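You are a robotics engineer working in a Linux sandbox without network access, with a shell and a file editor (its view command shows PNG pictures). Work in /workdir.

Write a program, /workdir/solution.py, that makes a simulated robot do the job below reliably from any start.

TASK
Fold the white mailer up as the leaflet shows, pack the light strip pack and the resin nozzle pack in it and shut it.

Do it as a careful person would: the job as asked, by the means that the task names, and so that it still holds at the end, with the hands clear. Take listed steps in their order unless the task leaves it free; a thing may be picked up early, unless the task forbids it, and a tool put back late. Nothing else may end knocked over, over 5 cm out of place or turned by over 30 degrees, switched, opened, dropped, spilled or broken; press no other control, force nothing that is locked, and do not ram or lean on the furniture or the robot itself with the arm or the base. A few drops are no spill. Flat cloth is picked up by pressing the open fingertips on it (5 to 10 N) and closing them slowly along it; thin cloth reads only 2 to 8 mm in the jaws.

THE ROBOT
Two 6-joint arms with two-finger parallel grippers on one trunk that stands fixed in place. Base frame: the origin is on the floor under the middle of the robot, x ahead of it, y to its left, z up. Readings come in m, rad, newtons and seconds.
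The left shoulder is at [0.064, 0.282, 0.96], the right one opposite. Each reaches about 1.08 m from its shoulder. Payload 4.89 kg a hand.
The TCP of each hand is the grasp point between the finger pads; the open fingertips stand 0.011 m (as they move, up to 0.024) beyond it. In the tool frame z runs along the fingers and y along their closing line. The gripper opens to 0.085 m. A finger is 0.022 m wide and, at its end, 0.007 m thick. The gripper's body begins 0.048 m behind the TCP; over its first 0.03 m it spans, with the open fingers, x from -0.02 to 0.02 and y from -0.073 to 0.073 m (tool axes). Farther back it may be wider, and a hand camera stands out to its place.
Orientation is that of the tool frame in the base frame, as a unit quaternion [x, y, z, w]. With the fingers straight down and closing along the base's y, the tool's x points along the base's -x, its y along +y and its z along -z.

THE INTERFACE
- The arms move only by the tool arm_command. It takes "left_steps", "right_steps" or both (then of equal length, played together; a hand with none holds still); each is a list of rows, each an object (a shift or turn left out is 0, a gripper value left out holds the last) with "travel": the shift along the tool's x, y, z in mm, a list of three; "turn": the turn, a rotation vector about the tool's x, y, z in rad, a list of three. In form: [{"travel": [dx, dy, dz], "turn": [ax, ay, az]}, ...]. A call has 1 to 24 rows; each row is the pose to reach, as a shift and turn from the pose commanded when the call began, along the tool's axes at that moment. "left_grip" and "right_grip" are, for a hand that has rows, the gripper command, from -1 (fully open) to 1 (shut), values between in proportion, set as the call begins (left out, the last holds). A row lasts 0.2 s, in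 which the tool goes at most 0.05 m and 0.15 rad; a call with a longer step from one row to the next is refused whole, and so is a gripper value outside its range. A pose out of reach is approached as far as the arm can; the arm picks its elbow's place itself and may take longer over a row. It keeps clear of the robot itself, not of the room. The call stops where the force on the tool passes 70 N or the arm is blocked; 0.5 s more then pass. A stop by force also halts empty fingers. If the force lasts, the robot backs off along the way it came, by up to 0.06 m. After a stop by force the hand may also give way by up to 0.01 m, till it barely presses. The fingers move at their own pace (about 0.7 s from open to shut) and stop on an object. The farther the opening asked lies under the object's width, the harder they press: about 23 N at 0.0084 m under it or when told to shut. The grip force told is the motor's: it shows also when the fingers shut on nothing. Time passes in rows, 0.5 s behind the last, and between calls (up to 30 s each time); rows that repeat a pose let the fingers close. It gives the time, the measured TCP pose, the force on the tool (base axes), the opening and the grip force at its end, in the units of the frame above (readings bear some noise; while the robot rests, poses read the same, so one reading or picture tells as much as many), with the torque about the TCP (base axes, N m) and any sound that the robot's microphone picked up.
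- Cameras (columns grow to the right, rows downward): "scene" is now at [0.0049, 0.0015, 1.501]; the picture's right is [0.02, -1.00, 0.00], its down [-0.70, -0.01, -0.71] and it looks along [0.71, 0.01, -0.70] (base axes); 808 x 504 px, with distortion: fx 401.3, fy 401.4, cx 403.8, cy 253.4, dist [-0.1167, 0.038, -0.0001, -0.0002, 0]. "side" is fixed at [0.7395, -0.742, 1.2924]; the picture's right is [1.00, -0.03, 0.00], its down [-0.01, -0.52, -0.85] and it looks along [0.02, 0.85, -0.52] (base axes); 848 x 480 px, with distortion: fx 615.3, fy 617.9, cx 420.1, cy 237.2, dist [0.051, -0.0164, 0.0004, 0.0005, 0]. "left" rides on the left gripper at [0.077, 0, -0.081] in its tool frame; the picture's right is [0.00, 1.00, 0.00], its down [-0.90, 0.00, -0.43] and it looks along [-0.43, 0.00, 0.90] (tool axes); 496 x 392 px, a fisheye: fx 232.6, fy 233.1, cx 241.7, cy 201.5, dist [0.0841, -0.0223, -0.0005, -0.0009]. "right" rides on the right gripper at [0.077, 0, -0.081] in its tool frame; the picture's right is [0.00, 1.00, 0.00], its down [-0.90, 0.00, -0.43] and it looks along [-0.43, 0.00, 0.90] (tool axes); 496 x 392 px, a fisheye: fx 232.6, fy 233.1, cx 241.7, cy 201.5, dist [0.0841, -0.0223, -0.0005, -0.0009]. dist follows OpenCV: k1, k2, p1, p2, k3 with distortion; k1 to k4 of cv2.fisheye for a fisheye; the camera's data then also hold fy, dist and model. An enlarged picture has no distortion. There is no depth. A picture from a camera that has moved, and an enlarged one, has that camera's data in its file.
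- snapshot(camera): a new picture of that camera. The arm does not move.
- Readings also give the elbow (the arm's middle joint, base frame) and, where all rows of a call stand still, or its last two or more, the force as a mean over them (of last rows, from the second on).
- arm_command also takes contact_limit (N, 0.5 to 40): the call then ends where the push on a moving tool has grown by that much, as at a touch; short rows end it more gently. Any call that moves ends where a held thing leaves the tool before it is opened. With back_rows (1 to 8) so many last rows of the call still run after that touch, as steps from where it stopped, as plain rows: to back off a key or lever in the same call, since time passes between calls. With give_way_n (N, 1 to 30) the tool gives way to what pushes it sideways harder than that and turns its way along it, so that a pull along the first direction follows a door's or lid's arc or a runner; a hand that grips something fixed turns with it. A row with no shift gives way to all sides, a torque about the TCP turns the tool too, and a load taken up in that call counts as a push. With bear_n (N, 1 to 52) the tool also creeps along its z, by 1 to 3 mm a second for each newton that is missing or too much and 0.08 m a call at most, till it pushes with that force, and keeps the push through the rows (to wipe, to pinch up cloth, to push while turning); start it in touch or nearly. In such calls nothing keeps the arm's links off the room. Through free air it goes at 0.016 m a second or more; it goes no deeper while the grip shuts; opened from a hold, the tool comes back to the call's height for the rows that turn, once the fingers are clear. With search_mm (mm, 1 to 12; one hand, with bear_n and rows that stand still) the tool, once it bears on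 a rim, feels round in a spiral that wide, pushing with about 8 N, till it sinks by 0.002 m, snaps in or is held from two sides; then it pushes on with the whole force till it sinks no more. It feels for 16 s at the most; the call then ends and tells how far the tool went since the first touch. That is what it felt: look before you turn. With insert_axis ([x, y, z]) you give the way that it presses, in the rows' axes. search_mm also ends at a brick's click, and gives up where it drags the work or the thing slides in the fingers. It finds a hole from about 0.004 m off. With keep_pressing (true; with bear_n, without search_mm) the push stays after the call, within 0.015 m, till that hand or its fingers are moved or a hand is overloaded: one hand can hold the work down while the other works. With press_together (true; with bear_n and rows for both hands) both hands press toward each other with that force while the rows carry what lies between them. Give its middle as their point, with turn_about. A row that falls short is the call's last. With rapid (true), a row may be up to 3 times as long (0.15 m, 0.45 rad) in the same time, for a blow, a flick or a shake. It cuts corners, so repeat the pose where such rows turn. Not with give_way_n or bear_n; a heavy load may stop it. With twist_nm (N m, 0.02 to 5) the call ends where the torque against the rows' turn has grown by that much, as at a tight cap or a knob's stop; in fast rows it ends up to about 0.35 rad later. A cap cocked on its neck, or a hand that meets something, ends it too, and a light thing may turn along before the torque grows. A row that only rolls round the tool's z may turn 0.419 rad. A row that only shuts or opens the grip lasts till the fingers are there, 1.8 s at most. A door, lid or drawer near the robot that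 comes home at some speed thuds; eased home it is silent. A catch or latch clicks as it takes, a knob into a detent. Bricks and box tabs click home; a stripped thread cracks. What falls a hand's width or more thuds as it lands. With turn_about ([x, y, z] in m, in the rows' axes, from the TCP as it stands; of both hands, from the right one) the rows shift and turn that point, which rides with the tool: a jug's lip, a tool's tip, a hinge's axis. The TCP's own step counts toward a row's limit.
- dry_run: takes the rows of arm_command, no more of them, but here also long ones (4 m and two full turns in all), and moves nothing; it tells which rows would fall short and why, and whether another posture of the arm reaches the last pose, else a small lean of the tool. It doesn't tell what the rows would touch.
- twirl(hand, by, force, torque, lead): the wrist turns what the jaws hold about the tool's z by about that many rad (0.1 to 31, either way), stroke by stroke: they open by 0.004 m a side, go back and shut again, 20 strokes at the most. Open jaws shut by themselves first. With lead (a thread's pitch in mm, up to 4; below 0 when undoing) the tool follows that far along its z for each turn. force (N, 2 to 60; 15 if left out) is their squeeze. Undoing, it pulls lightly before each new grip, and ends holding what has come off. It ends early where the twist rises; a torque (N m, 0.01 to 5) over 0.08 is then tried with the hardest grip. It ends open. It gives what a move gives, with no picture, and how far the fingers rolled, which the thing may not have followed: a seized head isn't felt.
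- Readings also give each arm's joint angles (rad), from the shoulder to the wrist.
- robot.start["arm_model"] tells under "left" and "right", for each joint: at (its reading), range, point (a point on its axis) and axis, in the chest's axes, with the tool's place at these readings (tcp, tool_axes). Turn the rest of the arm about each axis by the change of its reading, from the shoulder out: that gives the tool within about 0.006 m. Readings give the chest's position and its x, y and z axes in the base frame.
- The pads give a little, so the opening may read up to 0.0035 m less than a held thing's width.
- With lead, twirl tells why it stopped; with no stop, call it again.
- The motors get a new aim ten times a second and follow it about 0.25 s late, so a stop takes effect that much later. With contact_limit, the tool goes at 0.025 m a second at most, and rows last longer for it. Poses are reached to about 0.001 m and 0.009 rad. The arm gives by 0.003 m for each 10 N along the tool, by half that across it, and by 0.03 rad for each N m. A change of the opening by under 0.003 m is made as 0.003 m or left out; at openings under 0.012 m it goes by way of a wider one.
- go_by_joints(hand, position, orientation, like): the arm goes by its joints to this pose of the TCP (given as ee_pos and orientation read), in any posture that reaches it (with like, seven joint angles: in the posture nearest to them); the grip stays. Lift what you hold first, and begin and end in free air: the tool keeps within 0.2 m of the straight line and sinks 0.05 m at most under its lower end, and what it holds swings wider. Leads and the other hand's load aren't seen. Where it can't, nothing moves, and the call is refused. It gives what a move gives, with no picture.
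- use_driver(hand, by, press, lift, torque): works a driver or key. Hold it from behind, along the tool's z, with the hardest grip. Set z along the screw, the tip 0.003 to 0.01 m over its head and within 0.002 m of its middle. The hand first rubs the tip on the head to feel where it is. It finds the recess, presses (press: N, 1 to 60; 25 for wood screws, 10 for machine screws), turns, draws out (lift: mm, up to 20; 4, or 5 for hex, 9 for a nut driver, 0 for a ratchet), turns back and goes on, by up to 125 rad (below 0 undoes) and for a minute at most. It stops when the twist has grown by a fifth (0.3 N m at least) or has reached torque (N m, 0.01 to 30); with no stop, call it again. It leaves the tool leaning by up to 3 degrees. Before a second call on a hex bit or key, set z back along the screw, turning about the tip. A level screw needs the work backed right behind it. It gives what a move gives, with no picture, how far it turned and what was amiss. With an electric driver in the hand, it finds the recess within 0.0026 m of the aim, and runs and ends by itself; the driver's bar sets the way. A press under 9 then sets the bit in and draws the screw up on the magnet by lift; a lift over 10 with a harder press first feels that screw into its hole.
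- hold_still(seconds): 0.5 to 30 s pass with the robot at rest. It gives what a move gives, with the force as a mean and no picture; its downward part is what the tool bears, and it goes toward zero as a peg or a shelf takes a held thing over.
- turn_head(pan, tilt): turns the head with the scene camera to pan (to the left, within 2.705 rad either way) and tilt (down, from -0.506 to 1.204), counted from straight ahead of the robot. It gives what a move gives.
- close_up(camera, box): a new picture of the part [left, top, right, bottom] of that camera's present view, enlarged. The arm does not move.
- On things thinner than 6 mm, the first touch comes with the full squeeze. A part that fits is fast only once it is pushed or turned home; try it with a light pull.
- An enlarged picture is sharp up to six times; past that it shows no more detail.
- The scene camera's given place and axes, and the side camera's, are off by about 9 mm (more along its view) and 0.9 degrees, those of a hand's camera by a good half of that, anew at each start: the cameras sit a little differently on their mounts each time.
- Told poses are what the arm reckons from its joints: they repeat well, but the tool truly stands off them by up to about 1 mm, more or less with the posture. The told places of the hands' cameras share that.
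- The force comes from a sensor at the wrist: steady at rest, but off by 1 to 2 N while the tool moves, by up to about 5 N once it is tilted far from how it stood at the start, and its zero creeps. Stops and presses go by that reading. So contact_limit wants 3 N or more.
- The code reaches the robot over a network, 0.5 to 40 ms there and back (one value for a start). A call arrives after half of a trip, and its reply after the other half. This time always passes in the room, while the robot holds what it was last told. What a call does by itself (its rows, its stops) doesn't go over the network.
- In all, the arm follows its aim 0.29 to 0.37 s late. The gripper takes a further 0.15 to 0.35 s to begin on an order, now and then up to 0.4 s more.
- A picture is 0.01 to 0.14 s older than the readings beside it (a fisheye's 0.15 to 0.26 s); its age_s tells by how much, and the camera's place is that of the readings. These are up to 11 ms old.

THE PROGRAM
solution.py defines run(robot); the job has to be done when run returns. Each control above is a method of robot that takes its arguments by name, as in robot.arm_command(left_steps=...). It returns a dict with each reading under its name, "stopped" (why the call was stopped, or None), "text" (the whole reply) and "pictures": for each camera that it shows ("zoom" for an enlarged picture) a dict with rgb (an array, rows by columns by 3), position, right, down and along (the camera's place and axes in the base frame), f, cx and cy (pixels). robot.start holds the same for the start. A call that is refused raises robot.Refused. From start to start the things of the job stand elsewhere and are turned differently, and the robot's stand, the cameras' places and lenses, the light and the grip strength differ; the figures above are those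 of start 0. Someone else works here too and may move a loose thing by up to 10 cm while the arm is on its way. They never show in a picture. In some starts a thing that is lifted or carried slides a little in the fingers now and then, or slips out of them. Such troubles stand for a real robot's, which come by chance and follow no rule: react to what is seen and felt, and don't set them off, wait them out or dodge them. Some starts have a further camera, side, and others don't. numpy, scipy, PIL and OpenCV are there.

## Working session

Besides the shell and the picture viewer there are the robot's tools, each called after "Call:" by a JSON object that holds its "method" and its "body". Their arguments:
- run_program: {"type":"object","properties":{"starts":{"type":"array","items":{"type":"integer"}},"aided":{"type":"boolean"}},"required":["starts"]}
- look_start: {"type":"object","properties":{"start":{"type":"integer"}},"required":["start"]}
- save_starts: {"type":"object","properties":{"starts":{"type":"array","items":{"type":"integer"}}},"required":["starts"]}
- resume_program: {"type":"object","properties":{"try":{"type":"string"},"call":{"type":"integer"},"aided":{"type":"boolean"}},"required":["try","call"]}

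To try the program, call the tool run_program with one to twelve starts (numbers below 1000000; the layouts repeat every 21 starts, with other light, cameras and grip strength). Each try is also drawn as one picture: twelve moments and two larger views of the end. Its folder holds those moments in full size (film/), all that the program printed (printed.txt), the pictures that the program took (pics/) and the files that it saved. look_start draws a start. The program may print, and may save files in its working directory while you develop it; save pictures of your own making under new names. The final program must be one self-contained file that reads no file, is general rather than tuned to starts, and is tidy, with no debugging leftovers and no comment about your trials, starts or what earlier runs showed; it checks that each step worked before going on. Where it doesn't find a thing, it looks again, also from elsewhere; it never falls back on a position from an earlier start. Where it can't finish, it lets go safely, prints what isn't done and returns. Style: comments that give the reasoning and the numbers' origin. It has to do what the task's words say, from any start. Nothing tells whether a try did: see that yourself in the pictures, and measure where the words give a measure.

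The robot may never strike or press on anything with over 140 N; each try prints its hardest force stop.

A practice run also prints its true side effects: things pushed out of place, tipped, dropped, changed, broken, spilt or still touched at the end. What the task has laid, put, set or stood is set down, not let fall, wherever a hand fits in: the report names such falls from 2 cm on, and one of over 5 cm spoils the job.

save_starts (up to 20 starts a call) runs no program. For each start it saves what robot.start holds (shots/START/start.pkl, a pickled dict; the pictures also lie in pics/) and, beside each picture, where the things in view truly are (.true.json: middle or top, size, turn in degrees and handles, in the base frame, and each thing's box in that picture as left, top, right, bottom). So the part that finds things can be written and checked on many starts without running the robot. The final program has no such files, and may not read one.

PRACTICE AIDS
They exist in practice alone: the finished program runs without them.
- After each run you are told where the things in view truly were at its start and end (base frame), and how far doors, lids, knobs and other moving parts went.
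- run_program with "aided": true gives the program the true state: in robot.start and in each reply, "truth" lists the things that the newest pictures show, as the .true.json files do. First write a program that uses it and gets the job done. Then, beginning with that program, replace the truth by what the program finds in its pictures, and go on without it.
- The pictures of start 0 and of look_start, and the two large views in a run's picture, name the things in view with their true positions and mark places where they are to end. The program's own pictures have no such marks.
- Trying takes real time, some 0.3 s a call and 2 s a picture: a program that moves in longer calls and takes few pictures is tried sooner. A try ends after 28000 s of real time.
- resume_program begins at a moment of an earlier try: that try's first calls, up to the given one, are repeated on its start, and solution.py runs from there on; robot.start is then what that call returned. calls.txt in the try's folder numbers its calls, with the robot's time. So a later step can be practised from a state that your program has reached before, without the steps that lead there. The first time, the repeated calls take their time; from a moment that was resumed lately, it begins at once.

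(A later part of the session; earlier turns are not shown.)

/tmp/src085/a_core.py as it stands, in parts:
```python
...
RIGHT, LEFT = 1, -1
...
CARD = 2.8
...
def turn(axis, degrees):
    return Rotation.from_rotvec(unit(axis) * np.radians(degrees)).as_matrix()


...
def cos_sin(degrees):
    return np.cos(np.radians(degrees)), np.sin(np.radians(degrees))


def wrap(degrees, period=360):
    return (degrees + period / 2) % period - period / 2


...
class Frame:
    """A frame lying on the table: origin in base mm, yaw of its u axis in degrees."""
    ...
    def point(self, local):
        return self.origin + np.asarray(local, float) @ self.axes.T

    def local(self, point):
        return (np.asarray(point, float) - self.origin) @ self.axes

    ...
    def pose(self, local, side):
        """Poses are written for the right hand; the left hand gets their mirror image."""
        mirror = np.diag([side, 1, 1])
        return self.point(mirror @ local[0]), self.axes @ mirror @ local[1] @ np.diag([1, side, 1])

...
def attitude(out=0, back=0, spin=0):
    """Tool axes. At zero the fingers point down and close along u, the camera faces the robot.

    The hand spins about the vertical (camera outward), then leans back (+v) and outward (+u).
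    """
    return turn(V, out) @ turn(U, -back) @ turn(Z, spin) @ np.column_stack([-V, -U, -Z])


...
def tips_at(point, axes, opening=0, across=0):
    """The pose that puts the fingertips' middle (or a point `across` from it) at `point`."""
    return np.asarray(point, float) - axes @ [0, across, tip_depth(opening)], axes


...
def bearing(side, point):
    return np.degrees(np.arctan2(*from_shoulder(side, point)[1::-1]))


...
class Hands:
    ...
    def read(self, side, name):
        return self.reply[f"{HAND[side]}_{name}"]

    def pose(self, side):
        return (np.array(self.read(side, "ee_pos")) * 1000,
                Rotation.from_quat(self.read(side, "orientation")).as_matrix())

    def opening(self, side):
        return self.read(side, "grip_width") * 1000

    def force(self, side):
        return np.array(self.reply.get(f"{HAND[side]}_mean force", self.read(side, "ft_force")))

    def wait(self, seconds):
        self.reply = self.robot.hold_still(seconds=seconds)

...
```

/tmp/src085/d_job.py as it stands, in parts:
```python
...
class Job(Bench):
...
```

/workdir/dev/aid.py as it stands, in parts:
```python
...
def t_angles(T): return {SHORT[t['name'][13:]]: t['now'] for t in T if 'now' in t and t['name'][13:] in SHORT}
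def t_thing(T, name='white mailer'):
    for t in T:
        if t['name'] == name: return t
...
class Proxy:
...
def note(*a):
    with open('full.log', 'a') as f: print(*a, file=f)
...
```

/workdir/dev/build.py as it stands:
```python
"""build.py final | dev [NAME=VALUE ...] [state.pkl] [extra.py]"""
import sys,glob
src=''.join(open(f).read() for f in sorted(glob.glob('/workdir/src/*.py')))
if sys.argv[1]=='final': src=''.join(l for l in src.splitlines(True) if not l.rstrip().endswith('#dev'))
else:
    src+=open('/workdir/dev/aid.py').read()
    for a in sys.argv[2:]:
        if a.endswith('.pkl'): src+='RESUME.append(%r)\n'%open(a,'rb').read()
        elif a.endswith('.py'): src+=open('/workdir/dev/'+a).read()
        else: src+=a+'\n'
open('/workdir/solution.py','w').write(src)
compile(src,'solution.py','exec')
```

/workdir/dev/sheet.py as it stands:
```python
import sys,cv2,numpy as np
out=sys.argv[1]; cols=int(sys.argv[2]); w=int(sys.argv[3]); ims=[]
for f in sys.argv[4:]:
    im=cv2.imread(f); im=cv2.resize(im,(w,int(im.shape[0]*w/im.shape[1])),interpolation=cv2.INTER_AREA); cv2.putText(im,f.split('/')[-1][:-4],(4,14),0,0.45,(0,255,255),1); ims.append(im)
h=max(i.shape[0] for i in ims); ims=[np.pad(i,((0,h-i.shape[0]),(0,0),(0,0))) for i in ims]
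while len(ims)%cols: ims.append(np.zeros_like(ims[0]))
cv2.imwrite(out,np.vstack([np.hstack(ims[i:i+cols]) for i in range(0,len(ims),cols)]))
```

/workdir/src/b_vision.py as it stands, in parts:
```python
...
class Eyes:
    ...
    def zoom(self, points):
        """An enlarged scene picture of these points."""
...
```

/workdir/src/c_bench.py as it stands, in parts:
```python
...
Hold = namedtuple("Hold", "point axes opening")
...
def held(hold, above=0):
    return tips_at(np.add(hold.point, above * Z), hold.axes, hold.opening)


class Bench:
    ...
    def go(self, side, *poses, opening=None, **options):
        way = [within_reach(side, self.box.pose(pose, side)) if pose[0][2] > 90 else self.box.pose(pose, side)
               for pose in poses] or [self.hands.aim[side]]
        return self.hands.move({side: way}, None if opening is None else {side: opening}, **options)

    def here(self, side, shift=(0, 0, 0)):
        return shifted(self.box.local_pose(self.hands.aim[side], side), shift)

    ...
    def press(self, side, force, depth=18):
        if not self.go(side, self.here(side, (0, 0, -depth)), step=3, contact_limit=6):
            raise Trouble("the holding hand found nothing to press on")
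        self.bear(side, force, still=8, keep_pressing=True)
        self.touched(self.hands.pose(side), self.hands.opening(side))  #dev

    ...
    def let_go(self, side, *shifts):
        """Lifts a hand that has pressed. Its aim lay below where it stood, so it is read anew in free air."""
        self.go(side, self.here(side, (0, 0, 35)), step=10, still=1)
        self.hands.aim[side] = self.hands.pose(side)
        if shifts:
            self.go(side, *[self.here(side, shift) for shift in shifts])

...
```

View /tmp/d9.png

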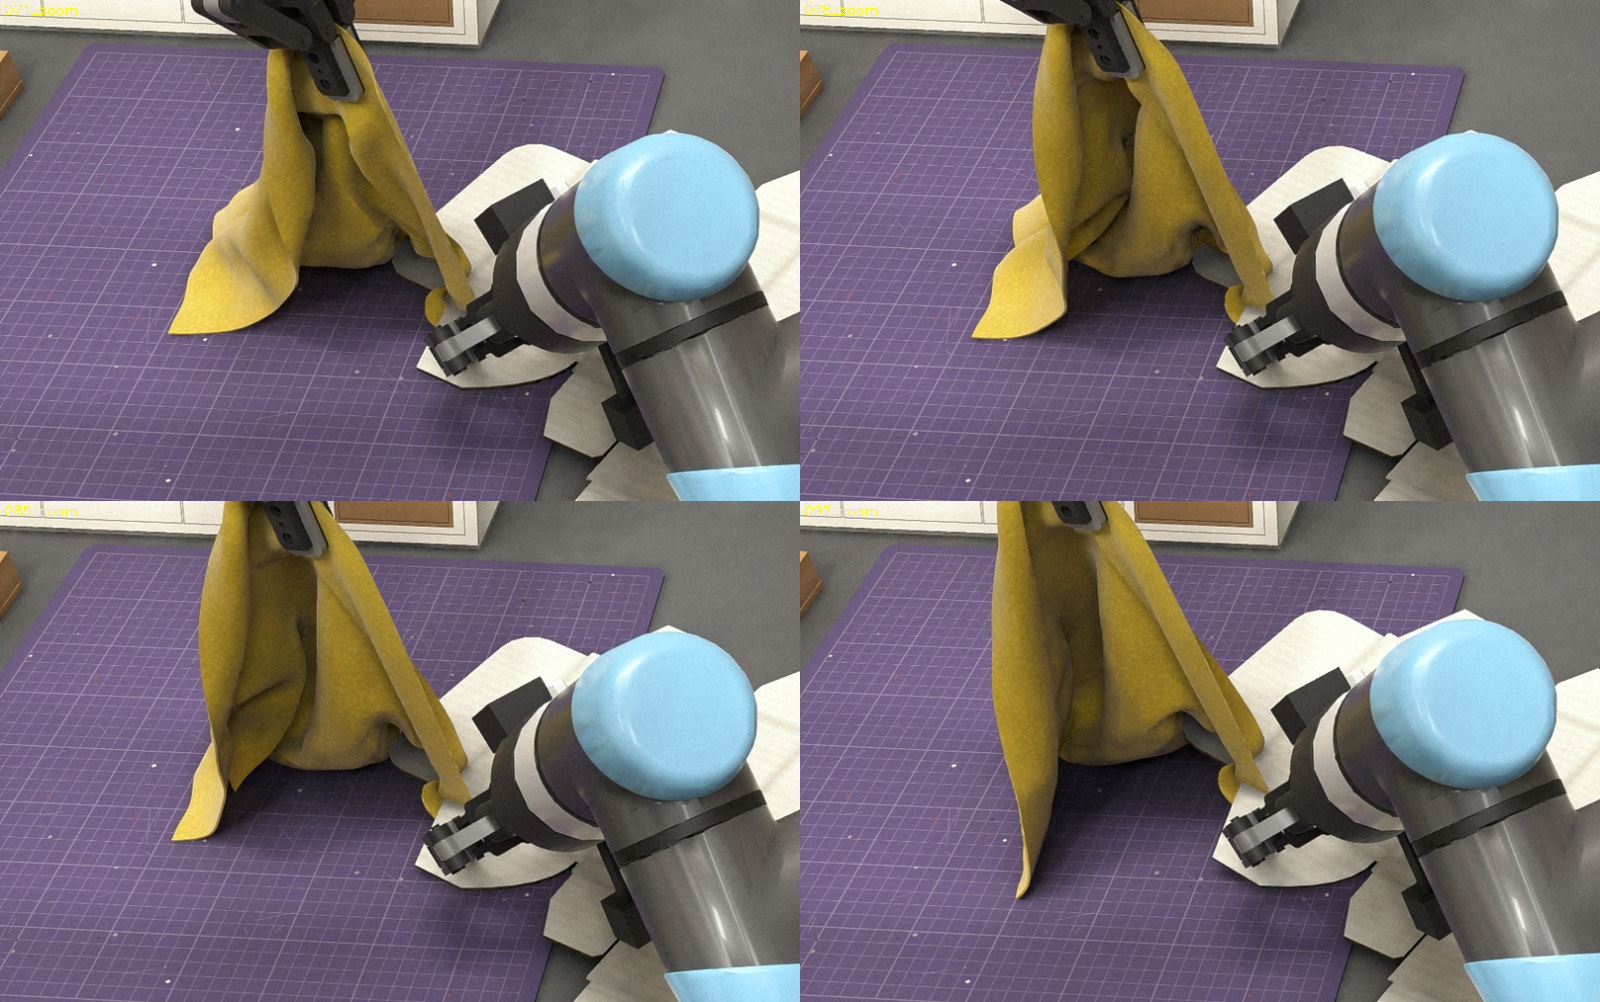

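```bash
cd /workdir && cat > dev/xe.py <<'E'
def run(robot):
    p = Proxy(robot); job = Job(p); H = job.hands
    job.box = Frame([766.2, 145.9, 733], -24.7)
    def show(tag):
        job.eyes.zoom(job.box.point([(-160, 160, 0), (0, 160, 0), (-160, 330, 0), (0, 330, 80)]))
        d = t_thing(p.T, 'duster'); m = t_thing(p.T)
        c = d and job.box.local(np.array(d['own_corners'][2]) * 1000).round()
        note(tag, '#%d' % p.n, job.box.local(H.pose(LEFT)[0]).round(), 'F', [(job.box.axes.T @ H.force(s)).round(1).tolist() for s in (LEFT, RIGHT)], 'w%.1f' % H.opening(LEFT), d and job.box.local(np.array(d['centre']) * 1000).round(), c, m and (job.box.local(np.array(m['centre']) * 1000).round().tolist(), m['yaw']), t_angles(p.T).get('left wing'), t_angles(p.T).get('lid'))
    show('start')
    A = job.here(LEFT)[1]
    def at(r, th, ph=20):
        c, s = cos_sin(th); a, b = cos_sin(ph)
        return tips_at(np.array([90, 189, 2]) + r * np.array([b * c, a * c, s]), A)
    job.go(LEFT, at(100, 70), step=15)
    job.let_go(RIGHT)
    place = job.box.point((-10, 150, 0))
    hold = Hold((-10, 150, CARD), turn(Z, wrap(bearing(RIGHT, place) - 90 - job.box.yaw)) @ attitude(back=-30), 85)
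    job.go(RIGHT, held(hold, 35), opening=85, still=3)
    job.press(RIGHT, 40, depth=45); show('held')
    r = 110
    for th in (35, 25, 45):
        job.go(LEFT, at(r, th), step=15)
        while r < 260:
            r += 7
            job.go(LEFT, at(r, th), step=3, still=3)
            F = np.linalg.norm(H.force(LEFT))
            if F > 2: show('pull %d %d' % (th, r))
            if F > 9: break
        H.wait(5); show('waited')
        if r >= 260: break
        r -= 25
E
python3 dev/build.py dev xe.py
```

```text
(no output)
```

Call:
{"method": "resume_program", "body": {"try": "086_start9", "call": 43, "aided": true}}

```text
start 9: the program ran to its end; ended at 155 s after 47 calls; force stops 0; side effects: pk cloth was pushed out of place; mailer lid is still touched; pk cloth is still touched; picture: runs/088_start9/film.png
truly, at the start (base frame, m): white mailer middle [0.765, 0.146, 0.733], turned -25.0 degrees; light strip pack middle [0.693, -0.212, 0.738], turned -21.0 degrees; white mailer inside top [0.767, 0.149, 0.735], turned -25.0 degrees; resin nozzle pack middle [0.712, -0.092, 0.738], turned -15.0 degrees; white mailer left wall top middle [0.629, 0.21, 0.733], turned to -0.2 degrees (shut 90.0, open 0.0); white mailer left inner wall middle [0.599, 0.223, 0.733], turned to -0.1 degrees (shut 90.0, open 0.0); white mailer left outer wall middle [0.658, 0.196, 0.733], turned to -1.1 degrees (shut 90.0, open 0.0); white mailer left back ear middle [0.702, 0.266, 0.735], turned to 0.0 degrees (shut 90.0, open 0.0); white mailer left front ear middle [0.632, 0.118, 0.733], turned to -0.0 degrees (shut 90.0, open 0.0); white mailer left lid wing middle [0.746, 0.338, 0.738], turned to 0.1 degrees (shut 90.0, open 0.0); white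 mailer back wall middle [0.801, 0.222, 0.734], turned to 1.1 degrees (shut 90.0, open 0.0); white mailer front wall middle [0.73, 0.071, 0.732], turned to 0.3 degrees (shut 90.0, open 0.0); white mailer lid middle [0.835, 0.296, 0.738], turned to 0.8 degrees (shut 90.0, open 0.0); white mailer tuck flap middle [0.868, 0.366, 0.741], turned to 0.1 degrees (shut 90.0, open 0.0); white mailer right back ear middle [0.898, 0.174, 0.734], turned to -0.0 degrees (shut 90.0, open 0.0); white mailer right outer wall middle [0.872, 0.096, 0.732], turned to 0.6 degrees (shut 90.0, open 0.0)
truly, at the end (base frame, m): white mailer middle [0.767, 0.149, 0.733], turned -25.0 degrees; light strip pack middle [0.693, -0.212, 0.738], turned -21.0 degrees; resin nozzle pack middle [0.712, -0.092, 0.738], turned -15.0 degrees; white mailer lid middle [0.838, 0.298, 0.734], turned to 2.2 degrees (shut 90.0, open 0.0); white mailer back wall middle [0.803, 0.224, 0.733], turned to -0.1 degrees (shut 90.0, open 0.0); white mailer left lid wing middle [0.749, 0.341, 0.736], turned to 1.2 degrees (shut 90.0, open 0.0); white mailer tuck flap middle [0.871, 0.368, 0.738], turned to 0.8 degrees (shut 90.0, open 0.0); white mailer left back ear middle [0.704, 0.269, 0.734], turned to 0.7 degrees (shut 90.0, open 0.0); white mailer right lid wing middle [0.927, 0.256, 0.733], turned to 0.2 degrees (shut 90.0, open 0.0); duster middle [0.803, 0.471, 0.775], its own corners [[0.768, 0.56, 0.733], [0.876, 0.492, 0.733], [0.766, 0.374, 0.734], [0.805, 0.509, 0.902]], 23% lying open; white mailer right back ear middle [0.9, 0.176, 0.732], turned to 0.9 degrees (shut 90.0, open 0.0); white mailer left outer wall middle [0.66, 0.199, 0.734], turned to -0.1 degrees (shut 90.0, open 0.0); white mailer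 right outer wall middle [0.873, 0.098, 0.732], turned to 0.7 degrees (shut 90.0, open 0.0); white mailer left wall top middle [0.63, 0.213, 0.734], turned to -0.2 degrees (shut 90.0, open 0.0); white mailer right wall top middle [0.903, 0.084, 0.732], turned to -0.0 degrees (shut 90.0, open 0.0); white mailer left inner wall middle [0.601, 0.227, 0.734], turned to -0.1 degrees (shut 90.0, open 0.0)
truly, parts that move: white mailer left wall top turns from 90 (shut) to 0 (open) degrees: -0.2 at the start, -0.2 to -0.2 on the way, -0.2 at the end; white mailer left inner wall turns from 90 (shut) to 0 (open) degrees: -0.1 at the start, -0.1 to -0.1 on the way, -0.1 at the end; white mailer left outer wall turns from 90 (shut) to 0 (open) degrees: -1.1 at the start, -1.1 to -0.1 on the way, -0.1 at the end; white mailer left back ear turns from 90 (shut) to 0 (open) degrees: 0 at the start, 0 to 0.7 on the way, 0.7 at the end; white mailer left front ear turns from 90 (shut) to 0 (open) degrees: -0 at the start, -0 to -0 on the way, -0 at the end; white mailer left lid wing turns from 90 (shut) to 0 (open) degrees: 0.1 at the start, -2.2 to 3.5 on the way, 1.2 at the end; white mailer back wall turns from 90 (shut) to 0 (open) degrees: 1.1 at the start, -0.1 to 1.1 on the way, -0.1 at the end; white mailer front wall turns from 90 (shut) to 0 (open) degrees: 0.3 at the start, 0.3 to 0.3 on the way, 0.3 at the end
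```

```bash
cd /workdir && cut -c1-220 runs/088_start9/full.log; python3 dev/sheet.py /tmp/d9.png 2 800 $(ls runs/088_start9/pics/*zoom.png | tail -12 | sed -n '1p;4p;8p;12p')
```

```text
start #2 [-85. 219. 157.] F [[-0.1, -0.7, -3.0], [-5.2, -9.2, 43.4]] w3.1 [-90. 278.  59.] [-93. 204.   0.] ([-0.0, 0.0, 0.0], -25.0) -1.9 1.1
  felt 736.7 w86
held #9 [-102.  225.  120.] F [[-0.1, 0.1, 0.7], [-9.8, -11.2, 28.7]] w3.1 [-98. 280.  37.] [-95. 205.   0.] ([-1.0, 1.0, 0.0], -25.0) 1.6 1.6
pull 35 138 #15 [-129.  298.  105.] F [[1.2, -2.3, -1.2], [-12.5, -14.2, 40.2]] w3.1 [-104.  301.   31.] [-95. 205.   0.] ([-1.0, 1.0, 0.0], -25.0) 1.6 1.6
pull 35 145 #17 [-131.  303.  109.] F [[2.5, -3.7, -2.1], [-12.3, -13.8, 40.2]] w3.1 [-105.  305.   33.] [-95. 205.   0.] ([-0.0, 2.0, 0.0], -25.0) 1.6 1.6
pull 35 152 #19 [-132.  309.  112.] F [[2.9, -4.4, -3.3], [-9.9, -11.5, 40.3]] w3.1 [-106.  306.   33.] [-95. 205.   0.] ([-0.0, 2.0, 0.0], -25.0) 1.6 1.6
pull 35 159 #21 [-135.  314.  117.] F [[2.6, -4.0, -3.1], [-9.5, -10.5, 40.3]] w3.1 [-107.  311.   35.] [-95. 205.   0.] ([-0.0, 2.0, 0.0], -25.0) 1.6 1.6
pull 35 166 #23 [-136.  319.  120.] F [[2.7, -4.6, -3.5], [-9.5, -10.3, 40.4]] w3.1 [-108.  313.   36.] [-95. 205.   0.] ([-0.0, 2.0, 0.0], -25.0) 1.6 1.6
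pull 35 180 #26 [-140.  330.  128.] F [[1.8, -4.8, -4.1], [-9.4, -9.8, 40.3]] w1.6 [-105.  314.   33.] [-95. 205.   0.] ([-0.0, 2.0, 0.0], -25.0) 1.6 1.6
pull 35 187 #28 [-142.  334.  130.] F [[2.1, -7.7, -6.4], [-9.3, -9.7, 40.3]] w1.6 [-105.  315.   34.] [-95. 205.   0.] ([-0.0, 2.0, 0.0], -25.0) 1.6 1.7
waited #30 [-142.  335.  130.] F [[2.1, -7.7, -6.3], [-9.1, -9.2, 40.3]] w1.6 [-105.  315.   34.] [-95. 205.   0.] ([-0.0, 2.0, 0.0], -25.0) 1.6 1.7
pull 25 183 #35 [-147.  348.  103.] F [[0.6, -3.7, -1.2], [-8.6, -7.9, 40.1]] w1.6 [-104.  318.   27.] [-96. 205.   0.] ([-0.0, 2.0, 0.0], -25.0) 1.5 1.7
pull 25 190 #37 [-148.  352.  105.] F [[2.8, -7.6, -4.2], [-8.0, -6.1, 39.9]] w1.6 [-106.  318.   27.] [-95. 206.   1.] ([-0.0, 2.0, 0.0], -25.0) 1.5 1.8
waited #39 [-148.  352.  105.] F [[2.7, -7.7, -4.1], [-8.8, -5.4, 39.6]] w1.6 [-105.  318.   27.] [-95. 206.   1.] ([-0.0, 2.0, 0.0], -25.0) 1.5 1.8
pull 45 179 #43 [-134.  311.  151.] F [[0.6, -4.1, -4.7], [-9.3, -5.9, 38.8]] w1.6 [-103.  309.   40.] [-95. 205.   0.] ([-0.0, 2.0, 0.0], -25.0) 2.5 1.6
pull 45 186 #45 [-135.  314.  154.] F [[2.9, -6.7, -8.2], [-9.3, -5.9, 39.2]] w1.6 [-102.  311.   42.] [-95. 206.   1.] ([-0.0, 2.0, 0.0], -25.0) 1.0 2.1
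waited #47 [-135.  314.  154.] F [[3.3, -7.1, -8.6], [-8.8, -4.8, 39.2]] w1.6 [-102.  311.   42.] [-95. 207.   1.] ([-1.0, 3.0, 0.0], -25.0) 1.2 2.2
```

View /tmp/d9.png

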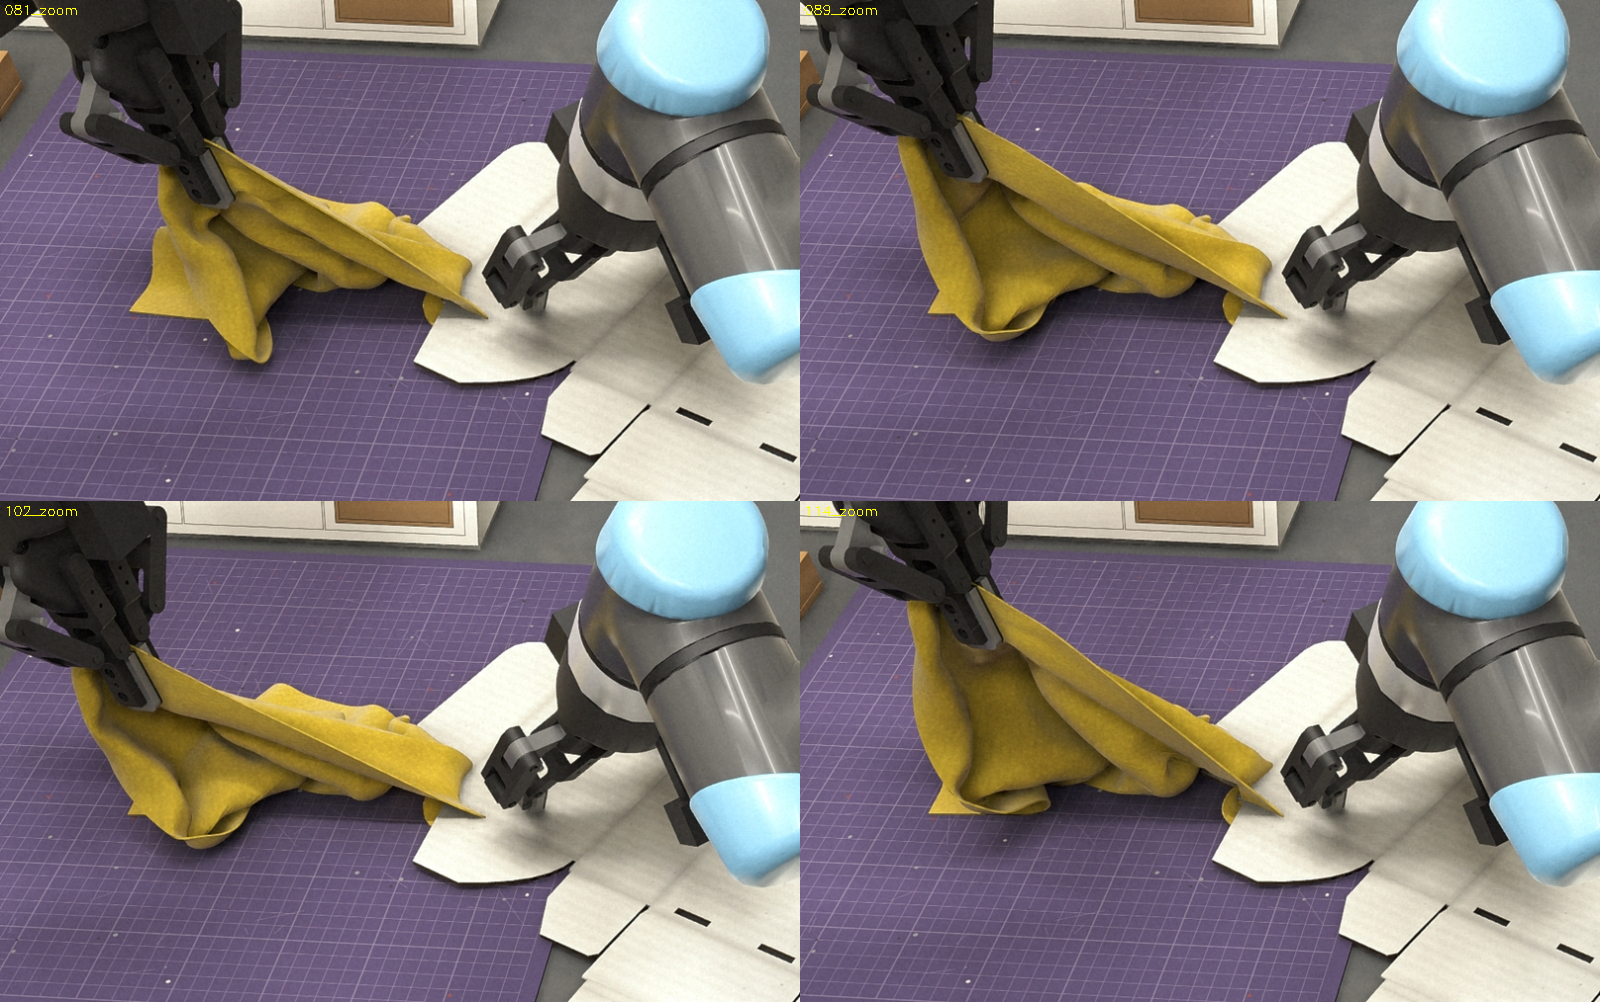

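```bash
cd /workdir && python3 - <<'E'
s=open('dev/xe.py').read()
i=s.index("    r = 110")
s=s[:i].replace("job.press(RIGHT, 40, depth=45)","job.press(RIGHT, 48, depth=45)")+'''    r = 165
    job.go(LEFT, at(120, 28, 5), step=15)
    while r < 240:
        r += 6
        job.go(LEFT, at(r, 28, 5), step=3, still=3)
        F = np.linalg.norm(H.force(LEFT))
        if F > 5: show('pull %d' % r)
        if F > 27: break
    H.wait(5); show('waited')
    for ph in (25, -15, 25, -15):
        job.go(LEFT, *[at(r - 6, 28, a) for a in np.linspace(10 - ph, ph, 6)], step=6, still=2); show('swept')
'''
open('dev/xe.py','w').write(s)
E
python3 dev/build.py dev xe.py
```

```text
(no output)
```

Call:
{"method": "resume_program", "body": {"try": "086_start9", "call": 43, "aided": true}}

```text
start 9: the program crashed; ended at 99 s after 8 calls; force stops 0; side effects: pk cloth was pushed out of place; mailer back is still touched; mailer lid is still touched; mailer left dust is still touched; pk cloth is still touched; picture: runs/089_start9/film.png
truly, at the start (base frame, m): white mailer middle [0.765, 0.146, 0.733], turned -25.0 degrees; light strip pack middle [0.693, -0.212, 0.738], turned -21.0 degrees; white mailer inside top [0.767, 0.149, 0.735], turned -25.0 degrees; resin nozzle pack middle [0.712, -0.092, 0.738], turned -15.0 degrees; white mailer left wall top middle [0.629, 0.21, 0.733], turned to -0.2 degrees (shut 90.0, open 0.0); white mailer left inner wall middle [0.599, 0.223, 0.733], turned to -0.1 degrees (shut 90.0, open 0.0); white mailer left outer wall middle [0.658, 0.196, 0.733], turned to -1.1 degrees (shut 90.0, open 0.0); white mailer left back ear middle [0.702, 0.266, 0.735], turned to 0.0 degrees (shut 90.0, open 0.0); white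 mailer left front ear middle [0.632, 0.118, 0.733], turned to -0.0 degrees (shut 90.0, open 0.0); white mailer left lid wing middle [0.746, 0.338, 0.738], turned to 0.1 degrees (shut 90.0, open 0.0); white mailer back wall middle [0.801, 0.222, 0.734], turned to 1.1 degrees (shut 90.0, open 0.0); white mailer front wall middle [0.73, 0.071, 0.732], turned to 0.3 degrees (shut 90.0, open 0.0); white mailer lid middle [0.835, 0.296, 0.738], turned to 0.8 degrees (shut 90.0, open 0.0); white mailer tuck flap middle [0.868, 0.366, 0.741], turned to 0.1 degrees (shut 90.0, open 0.0); white mailer right back ear middle [0.898, 0.174, 0.734], turned to -0.0 degrees (shut 90.0, open 0.0); white mailer right outer wall middle [0.872, 0.096, 0.732], turned to 0.6 degrees (shut 90.0, open 0.0)
truly, at the end (base frame, m): white mailer middle [0.8, 0.146, 0.733], turned -25.0 degrees; light strip pack middle [0.693, -0.212, 0.738], turned -21.0 degrees; white mailer inside top [0.802, 0.15, 0.734], turned -25.0 degrees; resin nozzle pack middle [0.712, -0.092, 0.738], turned -15.0 degrees; white mailer lid middle [0.869, 0.296, 0.737], turned to 5.0 degrees (shut 90.0, open 0.0); white mailer left lid wing middle [0.78, 0.338, 0.737], turned to -1.9 degrees (shut 90.0, open 0.0); white mailer back wall middle [0.835, 0.222, 0.732], turned to 0.1 degrees (shut 90.0, open 0.0); white mailer left back ear middle [0.736, 0.266, 0.734], turned to 1.7 degrees (shut 90.0, open 0.0); duster middle [0.8, 0.437, 0.771], its own corners [[0.777, 0.559, 0.733], [0.872, 0.478, 0.733], [0.796, 0.37, 0.737], [0.803, 0.417, 0.828]], 27% lying open; white mailer tuck flap middle [0.902, 0.367, 0.744], turned to -0.1 degrees (shut 90.0, open 0.0); white mailer right lid wing middle [0.959, 0.256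, 0.736], turned to 0.2 degrees (shut 90.0, open 0.0); white mailer left outer wall middle [0.693, 0.196, 0.734], turned to 0.2 degrees (shut 90.0, open 0.0); white mailer right back ear middle [0.933, 0.176, 0.732], turned to 0.9 degrees (shut 90.0, open 0.0); white mailer left wall top middle [0.663, 0.209, 0.734], turned to -0.1 degrees (shut 90.0, open 0.0); white mailer left inner wall middle [0.634, 0.223, 0.735], turned to -0.1 degrees (shut 90.0, open 0.0); white mailer right outer wall middle [0.907, 0.097, 0.732], turned to 0.6 degrees (shut 90.0, open 0.0)
truly, parts that move: white mailer left wall top turns from 90 (shut) to 0 (open) degrees: -0.2 at the start, -0.2 to -0.1 on the way, -0.1 at the end; white mailer left inner wall turns from 90 (shut) to 0 (open) degrees: -0.1 at the start, -0.1 to -0.1 on the way, -0.1 at the end; white mailer left outer wall turns from 90 (shut) to 0 (open) degrees: -1.1 at the start, -1.1 to 0.2 on the way, 0.2 at the end; white mailer left back ear turns from 90 (shut) to 0 (open) degrees: 0 at the start, 0 to 2.4 on the way, 1.7 at the end; white mailer left front ear turns from 90 (shut) to 0 (open) degrees: -0 at the start, -0 to -0 on the way, 0 at the end; white mailer left lid wing turns from 90 (shut) to 0 (open) degrees: 0.1 at the start, -2.2 to 3.4 on the way, -1.9 at the end; white mailer back wall turns from 90 (shut) to 0 (open) degrees: 1.1 at the start, 0.1 to 1.8 on the way, 0.1 at the end; white mailer front wall turns from 90 (shut) to 0 (open) degrees: 0.3 at the start, 0.3 to 0.3 on the way, 0.3 at the end
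Traceback (most recent call last):
  File "solution.py", line 2071, in run
    job.press(RIGHT, 48, depth=45); show('held')
    ~~~~~~~~~^^^^^^^^^^^^^^^^^^^^^
  File "solution.py", line 885, in press
    self.bear(side, force, still=8, keep_pressing=True)
    ~~~~~~~~~^^^^^^^^^^^^^^^^^^^^^^^^^^^^^^^^^^^^^^^^^^
  File "solution.py", line 842, in bear
    self.go(side, *poses, bear_n=force, insert_axis=down.tolist(), **options)
    ~~~~~~~^^^^^^^^^^^^^^^^^^^^^^^^^^^^^^^^^^^^^^^^^^^^^^^^^^^^^^^^^^^^^^^^^^
  File "solution.py", line 823, in go
    return self.hands.move({side: way}, None if opening is None else {side: opening}, **options)
           ~~~~~~~~~~~~~~~^^^^^^^^^^^^^^^^^^^^^^^^^^^^^^^^^^^^^^^^^^^^^^^^^^^^^^^^^^^^^^^^^^^^^^
  File "solution.py", line 277, in move
    raise Trouble(f"a hand was stopped ({why})")
<run_path>.Trouble: a hand was stopped (out of reach)
```

```bash
cd /workdir && cut -c1-220 runs/089_start9/full.log; python3 dev/sheet.py /tmp/d9.png 2 800 $(ls runs/089_start9/pics/*zoom.png | tail -10 | sed -n '1p;4p;6p;10p')
```

```text
start #2 [-85. 219. 157.] F [[-0.1, -0.7, -3.0], [-5.2, -9.2, 43.4]] w3.1 [-89. 279.  59.] [-93. 204.   0.] ([-0.0, 0.0, 0.0], -25.0) -2.0 1.2
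```

```bash
cd /workdir && tail -3 runs/089_start9/calls.log | cut -c1-520; grep -c . runs/088_start9/calls.txt; sed -n '50,56p;80,83p' runs/088_start9/calls.txt; cat > dev/xe.py <<'E'
def run(robot):
    p = Proxy(robot); job = Job(p); H = job.hands
    job.box = Frame([766.2, 145.9, 733], -24.7)
    def show(tag):
        job.eyes.zoom(job.box.point([(-160, 160, 0), (0, 160, 0), (-160, 330, 0), (0, 330, 80)]))
        d = t_thing(p.T, 'duster'); m = t_thing(p.T)
        c = d and job.box.local(np.array(d['own_corners'][2]) * 1000).round()
        note(tag, '#%d' % p.n, job.box.local(H.pose(LEFT)[0]).round(), 'F', [(job.box.axes.T @ H.force(s)).round(1).tolist() for s in (LEFT, RIGHT)], 'w%.1f' % H.opening(LEFT), d and job.box.local(np.array(d['centre']) * 1000).round(), c, m and (job.box.local(np.array(m['centre']) * 1000).round().tolist(), m['yaw']), t_angles(p.T).get('left wing'), t_angles(p.T).get('lid'))
    show('start')
    A = job.here(LEFT)[1]
    def at(r, th, ph=20):
        c, s = cos_sin(th); a, b = cos_sin(ph)
        return tips_at(np.array([90, 189, 2]) + r * np.array([b * c, a * c, s]), A)
    r = 184
    job.go(LEFT, at(r, 28, 0), step=8)
    while r < 245:
        r += 6
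        job.go(LEFT, at(r, 28, 0), step=3, still=3)
        F = np.linalg.norm(H.force(LEFT)); show('pull %d' % r)
        if F > 24: break
    H.wait(5); show('waited')
    for ph in (25, -15, 25):
        job.go(LEFT, *[at(r - 8, 28, a) for a in np.linspace(10 - ph, ph, 6)], step=6, still=2); show('swept')
E
python3 dev/build.py dev xe.py
```

```text
#6 t=93.2 [1] n=5 {1: 85} {} e=[[0.4, -0.3, -0.5]] F=[[-1.0, -1.0, -2.0], [-1.0, 0.0, 1.0]] | 
#7 t=96.4 [1] n=16 {} {'contact_limit': 6} e=[[-0.1, 0.9, 0.0]] F=[[-2.0, -2.0, 1.0], [-0.0, 1.0, 1.0]] | stopped in row 14 (right hand): the force on the tool changed by as much as was asked; the commanded pose now lies on the row's line, as far along as the tool got
#8 t=98.7 [1] n=9 {} {'bear_n': 48, 'keep_pressing': True} e=[[0.0, 0.0, 0.0]] F=[[-14.0, -6.0, 30.0], [-0.0, 0.0, 1.0]] | right hand out of reach, approached as far as the arm can: row 8 (row 8: joint 3 at its end (1 is at the shoulder); short by 0.0 m and 0.0 rad)
90
50 97.3 s arm_command
51 99.8 s arm_command
52 99.8 s close_up
53 101.5 s arm_command
54 103.3 s arm_command
55 105.2 s arm_command
56 107.1 s arm_command
80 136.5 s close_up
81 142.0 s hold_still
82 142.0 s close_up
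83 143.7 s arm_command
```

Call:
{"method": "resume_program", "body": {"try": "088_start9", "call": 82, "aided": true}}

```text
start 9: the program ran to its end; ended at 184 s after 26 calls; force stops 0; side effects: pk cloth was pushed out of place; mailer lid is still touched; pk cloth is still touched; picture: runs/090_start9/film.png
truly, at the start (base frame, m): white mailer middle [0.765, 0.146, 0.733], turned -25.0 degrees; light strip pack middle [0.693, -0.212, 0.738], turned -21.0 degrees; white mailer inside top [0.767, 0.149, 0.735], turned -25.0 degrees; resin nozzle pack middle [0.712, -0.092, 0.738], turned -15.0 degrees; white mailer left wall top middle [0.629, 0.21, 0.733], turned to -0.2 degrees (shut 90.0, open 0.0); white mailer left inner wall middle [0.599, 0.223, 0.733], turned to -0.1 degrees (shut 90.0, open 0.0); white mailer left outer wall middle [0.658, 0.196, 0.733], turned to -1.1 degrees (shut 90.0, open 0.0); white mailer left back ear middle [0.702, 0.266, 0.735], turned to 0.0 degrees (shut 90.0, open 0.0); white mailer left front ear middle [0.632, 0.118, 0.733], turned to -0.0 degrees (shut 90.0, open 0.0); white mailer left lid wing middle [0.746, 0.338, 0.738], turned to 0.1 degrees (shut 90.0, open 0.0); white mailer back wall middle [0.801, 0.222, 0.734], turned to 1.1 degrees (shut 90.0, open 0.0); white mailer front wall middle [0.73, 0.071, 0.732], turned to 0.3 degrees (shut 90.0, open 0.0); white mailer lid middle [0.835, 0.296, 0.738], turned to 0.8 degrees (shut 90.0, open 0.0); white mailer tuck flap middle [0.868, 0.366, 0.741], turned to 0.1 degrees (shut 90.0, open 0.0); white mailer right back ear middle [0.898, 0.174, 0.734], turned to -0.0 degrees (shut 90.0, open 0.0); white mailer right outer wall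 middle [0.872, 0.096, 0.732], turned to 0.6 degrees (shut 90.0, open 0.0)
truly, at the end (base frame, m): white mailer middle [0.77, 0.154, 0.733], turned -24.0 degrees; light strip pack middle [0.693, -0.212, 0.738], turned -21.0 degrees; resin nozzle pack middle [0.712, -0.092, 0.738], turned -15.0 degrees; white mailer lid middle [0.837, 0.305, 0.735], turned to 2.8 degrees (shut 90.0, open 0.0); white mailer back wall middle [0.804, 0.231, 0.733], turned to -0.0 degrees (shut 90.0, open 0.0); white mailer left lid wing middle [0.747, 0.346, 0.736], turned to -1.1 degrees (shut 90.0, open 0.0); white mailer tuck flap middle [0.869, 0.377, 0.739], turned to 0.5 degrees (shut 90.0, open 0.0); duster middle [0.803, 0.489, 0.764], its own corners [[0.771, 0.563, 0.733], [0.875, 0.493, 0.733], [0.765, 0.377, 0.734], [0.792, 0.557, 0.874]], 22% lying open; white mailer right lid wing middle [0.927, 0.266, 0.734], turned to 0.2 degrees (shut 90.0, open 0.0); white mailer left back ear middle [0.704, 0.273, 0.734], turned to 0.7 degrees (shut 90.0, open 0.0); white mailer right back ear middle [0.903, 0.185, 0.732], turned to 0.9 degrees (shut 90.0, open 0.0); white mailer left outer wall middle [0.662, 0.202, 0.734], turned to -0.2 degrees (shut 90.0, open 0.0); white mailer right outer wall middle [0.878, 0.106, 0.732], turned to 0.8 degrees (shut 90.0, open 0.0); white mailer left wall top middle [0.632, 0.215, 0.734], turned to -0.2 degrees (shut 90.0, open 0.0); white mailer right wall top middle [0.908, 0.093, 0.732], turned to -0.0 degrees (shut 90.0, open 0.0); white mailer left inner wall middle [0.603, 0.228, 0.735], turned to -0.1 degrees (shut 90.0, open 0.0)
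truly, parts that move: white mailer left wall top turns from 90 (shut) to 0 (open) degrees: -0.2 at the start, -0.2 to -0.2 on the way, -0.2 at the end; white mailer left inner wall turns from 90 (shut) to 0 (open) degrees: -0.1 at the start, -0.1 to -0.1 on the way, -0.1 at the end; white mailer left outer wall turns from 90 (shut) to 0 (open) degrees: -1.1 at the start, -1.1 to -0.1 on the way, -0.2 at the end; white mailer left back ear turns from 90 (shut) to 0 (open) degrees: 0 at the start, 0 to 0.7 on the way, 0.7 at the end; white mailer left front ear turns from 90 (shut) to 0 (open) degrees: -0 at the start, -0 to -0 on the way, -0 at the end; white mailer left lid wing turns from 90 (shut) to 0 (open) degrees: 0.1 at the start, -2.2 to 4.2 on the way, -1.1 at the end; white mailer back wall turns from 90 (shut) to 0 (open) degrees: 1.1 at the start, -0.1 to 1.1 on the way, -0 at the end; white mailer front wall turns from 90 (shut) to 0 (open) degrees: 0.3 at the start, 0.3 to 0.3 on the way, 0.3 at the end
```

```bash
cd /workdir && cut -c1-220 runs/090_start9/full.log; python3 dev/sheet.py /tmp/d9.png 2 800 $(ls runs/090_start9/pics/*zoom.png | tail -8 | sed -n '1p;4p;5p;8p')
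```

```text
start #2 [-148.  352.  105.] F [[2.6, -7.7, -4.0], [-9.2, -5.2, 39.4]] w1.6 [-105.  318.   27.] [-95. 206.   1.] ([-0.0, 2.0, 0.0], -25.0) 1.5 1.8
pull 190 #5 [-91. 362. 115.] F [[-0.8, -4.9, -2.7], [-9.3, -5.7, 38.7]] w1.6 [-91. 322.  29.] [-95. 205.   1.] ([-0.0, 2.0, 0.0], -25.0) 3.1 1.7
pull 196 #7 [-91. 366. 117.] F [[0.1, -8.1, -4.6], [-9.3, -5.6, 38.7]] w1.6 [-91. 324.  30.] [-95. 205.   1.] ([-0.0, 2.0, 0.0], -25.0) 3.1 1.7
pull 202 #9 [-91. 370. 117.] F [[0.2, -10.4, -6.4], [-8.9, -4.4, 38.6]] w1.6 [-90. 325.  30.] [-95. 205.   1.] ([-0.0, 2.0, 0.0], -25.0) 3.2 1.7
pull 208 #11 [-91. 374. 119.] F [[0.5, -15.0, -8.9], [-6.4, 1.5, 38.0]] w1.6 [-90. 327.  31.] [-93. 206.   1.] ([-1.0, 3.0, 0.0], -26.0) 4.2 1.9
pull 214 #13 [-90. 377. 121.] F [[1.0, -18.9, -10.5], [-4.6, 4.9, 37.7]] w1.6 [-89. 330.  32.] [-92. 207.   1.] ([-2.0, 4.0, 0.0], -26.0) 4.2 2.0
pull 220 #15 [-91. 381. 123.] F [[1.6, -22.5, -13.4], [-1.4, 9.1, 38.5]] w1.6 [-89. 332.  33.] [-91. 209.   1.] ([-4.0, 5.0, 0.0], -27.0) 3.7 2.0
waited #17 [-91. 381. 123.] F [[1.7, -21.5, -12.8], [-1.1, 9.2, 39.5]] w1.6 [-89. 332.  33.] [-92. 209.   2.] ([-4.0, 5.0, 0.0], -27.0) 2.0 2.8
swept #20 [-166.  356.  120.] F [[14.6, -20.4, -14.3], [-2.7, 12.9, 39.9]] w2.1 [-110.  325.   31.] [-94. 209.   1.] ([-3.0, 6.0, 0.0], -26.0) -0.3 2.7
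swept #23 [-44. 373. 123.] F [[-3.4, -9.8, -5.9], [-1.8, 10.5, 39.5]] w1.6 [-78. 332.  32.] [-94. 209.   1.] ([-4.0, 6.0, 0.0], -26.0) 3.0 2.4
swept #26 [-166.  358.  120.] F [[13.1, -19.6, -13.7], [-5.6, 9.2, 40.1]] w1.6 [-110.  327.   31.] [-98. 209.   1.] ([0.0, 9.0, 0.0], -24.0) -1.1 2.8
```

View /tmp/d9.png

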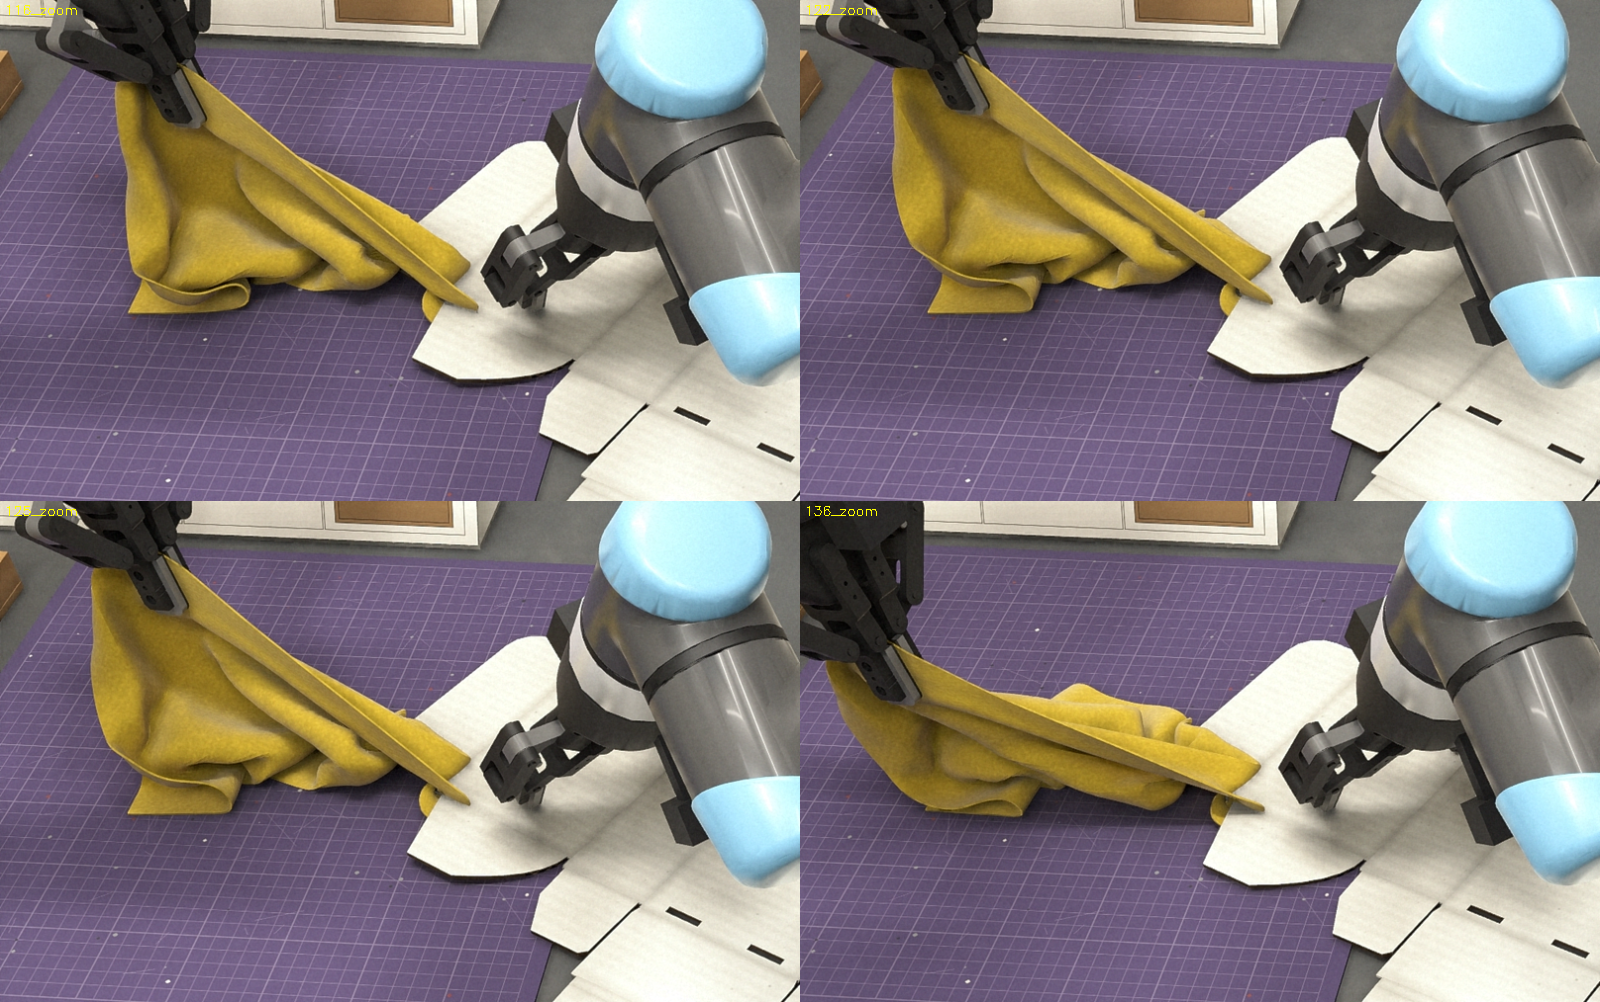

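```bash
cd /workdir && sed -n 283,305p /tmp/src070/c_bench.py; grep -n "duster" /tmp/src070/*.py src/*.py
```

```text
        self.bear(side, 14, *[self.box.local_pose(self.frame_at(row).pose(pose, side), side) for row in hand_way],
                  step=13, still=3)
        self.box = self.frame_at(way[-1])
        self.let_go(side, (0, 0, 70))
        self.park(side)

    def duster_on_blank(self):
        """If the duster lies on the flat blank: a place beside the blank where it can be held."""
        middle = self.box.point(BLANK_MIDDLE)
        camera = self.eyes.zoom(middle + [(250, -50, 0), (-250, -50, 0), (250, 400, 0), (-250, 400, 0)])
        grid = plan_grid(middle - 400, middle + 400, middle[2] + 12, 5)
        pixels = camera.project(grid)
        cloth = sample(coloured(camera, "duster", self.eyes.greys["scene"]), pixels) * camera.shows(pixels)
        gap = cKDTree(self.box.point(EDGE_POINT[EDGE_CUT])[:, :2]).query(grid[..., :2])[0]
        touch = grid[(cv2.erode(cloth, np.ones((3, 3), "u1")) > 0) & (gap < 4)]
        places = grid[(cv2.erode(cloth, np.ones((9, 9), "u1")) > 0) & (gap > 40)]
        if len(touch) and len(places):
            return places[np.linalg.norm(places - touch.mean(0), axis=1).argmin()]
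        return None

    def bring_to(self, x, y, slack):
        """Squares the mailer to the table, with its base's middle at this place. `slack`: mm in u and v, degrees."""
        goal = Frame([x, y, self.box.origin[2]], -90)
/tmp/src070/b_vision.py:337:COLOURS = {"light strip pack": (200, 232, 0.28), "resin nozzle pack": (10, 34, 0.36), "duster": (38, 62, 0.4)}
/tmp/src070/c_bench.py:289:    def duster_on_blank(self):
/tmp/src070/c_bench.py:290:        """If the duster lies on the flat blank: a place beside the blank where it can be held."""
/tmp/src070/c_bench.py:295:        cloth = sample(coloured(camera, "duster", self.eyes.greys["scene"]), pixels) * camera.shows(pixels)
/tmp/src070/c_bench.py:318:            duster = self.duster_on_blank() if len(ways[0]) > 2 else None
/tmp/src070/c_bench.py:319:            if duster is not None:
/tmp/src070/c_bench.py:320:                # The duster would come along: it is held in its place while the blank is drawn out.
/tmp/src070/c_bench.py:321:                self.travel(LEFT, self.over(LEFT, duster, 45), 30)
src/b_vision.py:390:COLOURS = {"light strip pack": (200, 232, 0.28), "resin nozzle pack": (10, 34, 0.36), "duster": (38, 62, 0.4)}
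```

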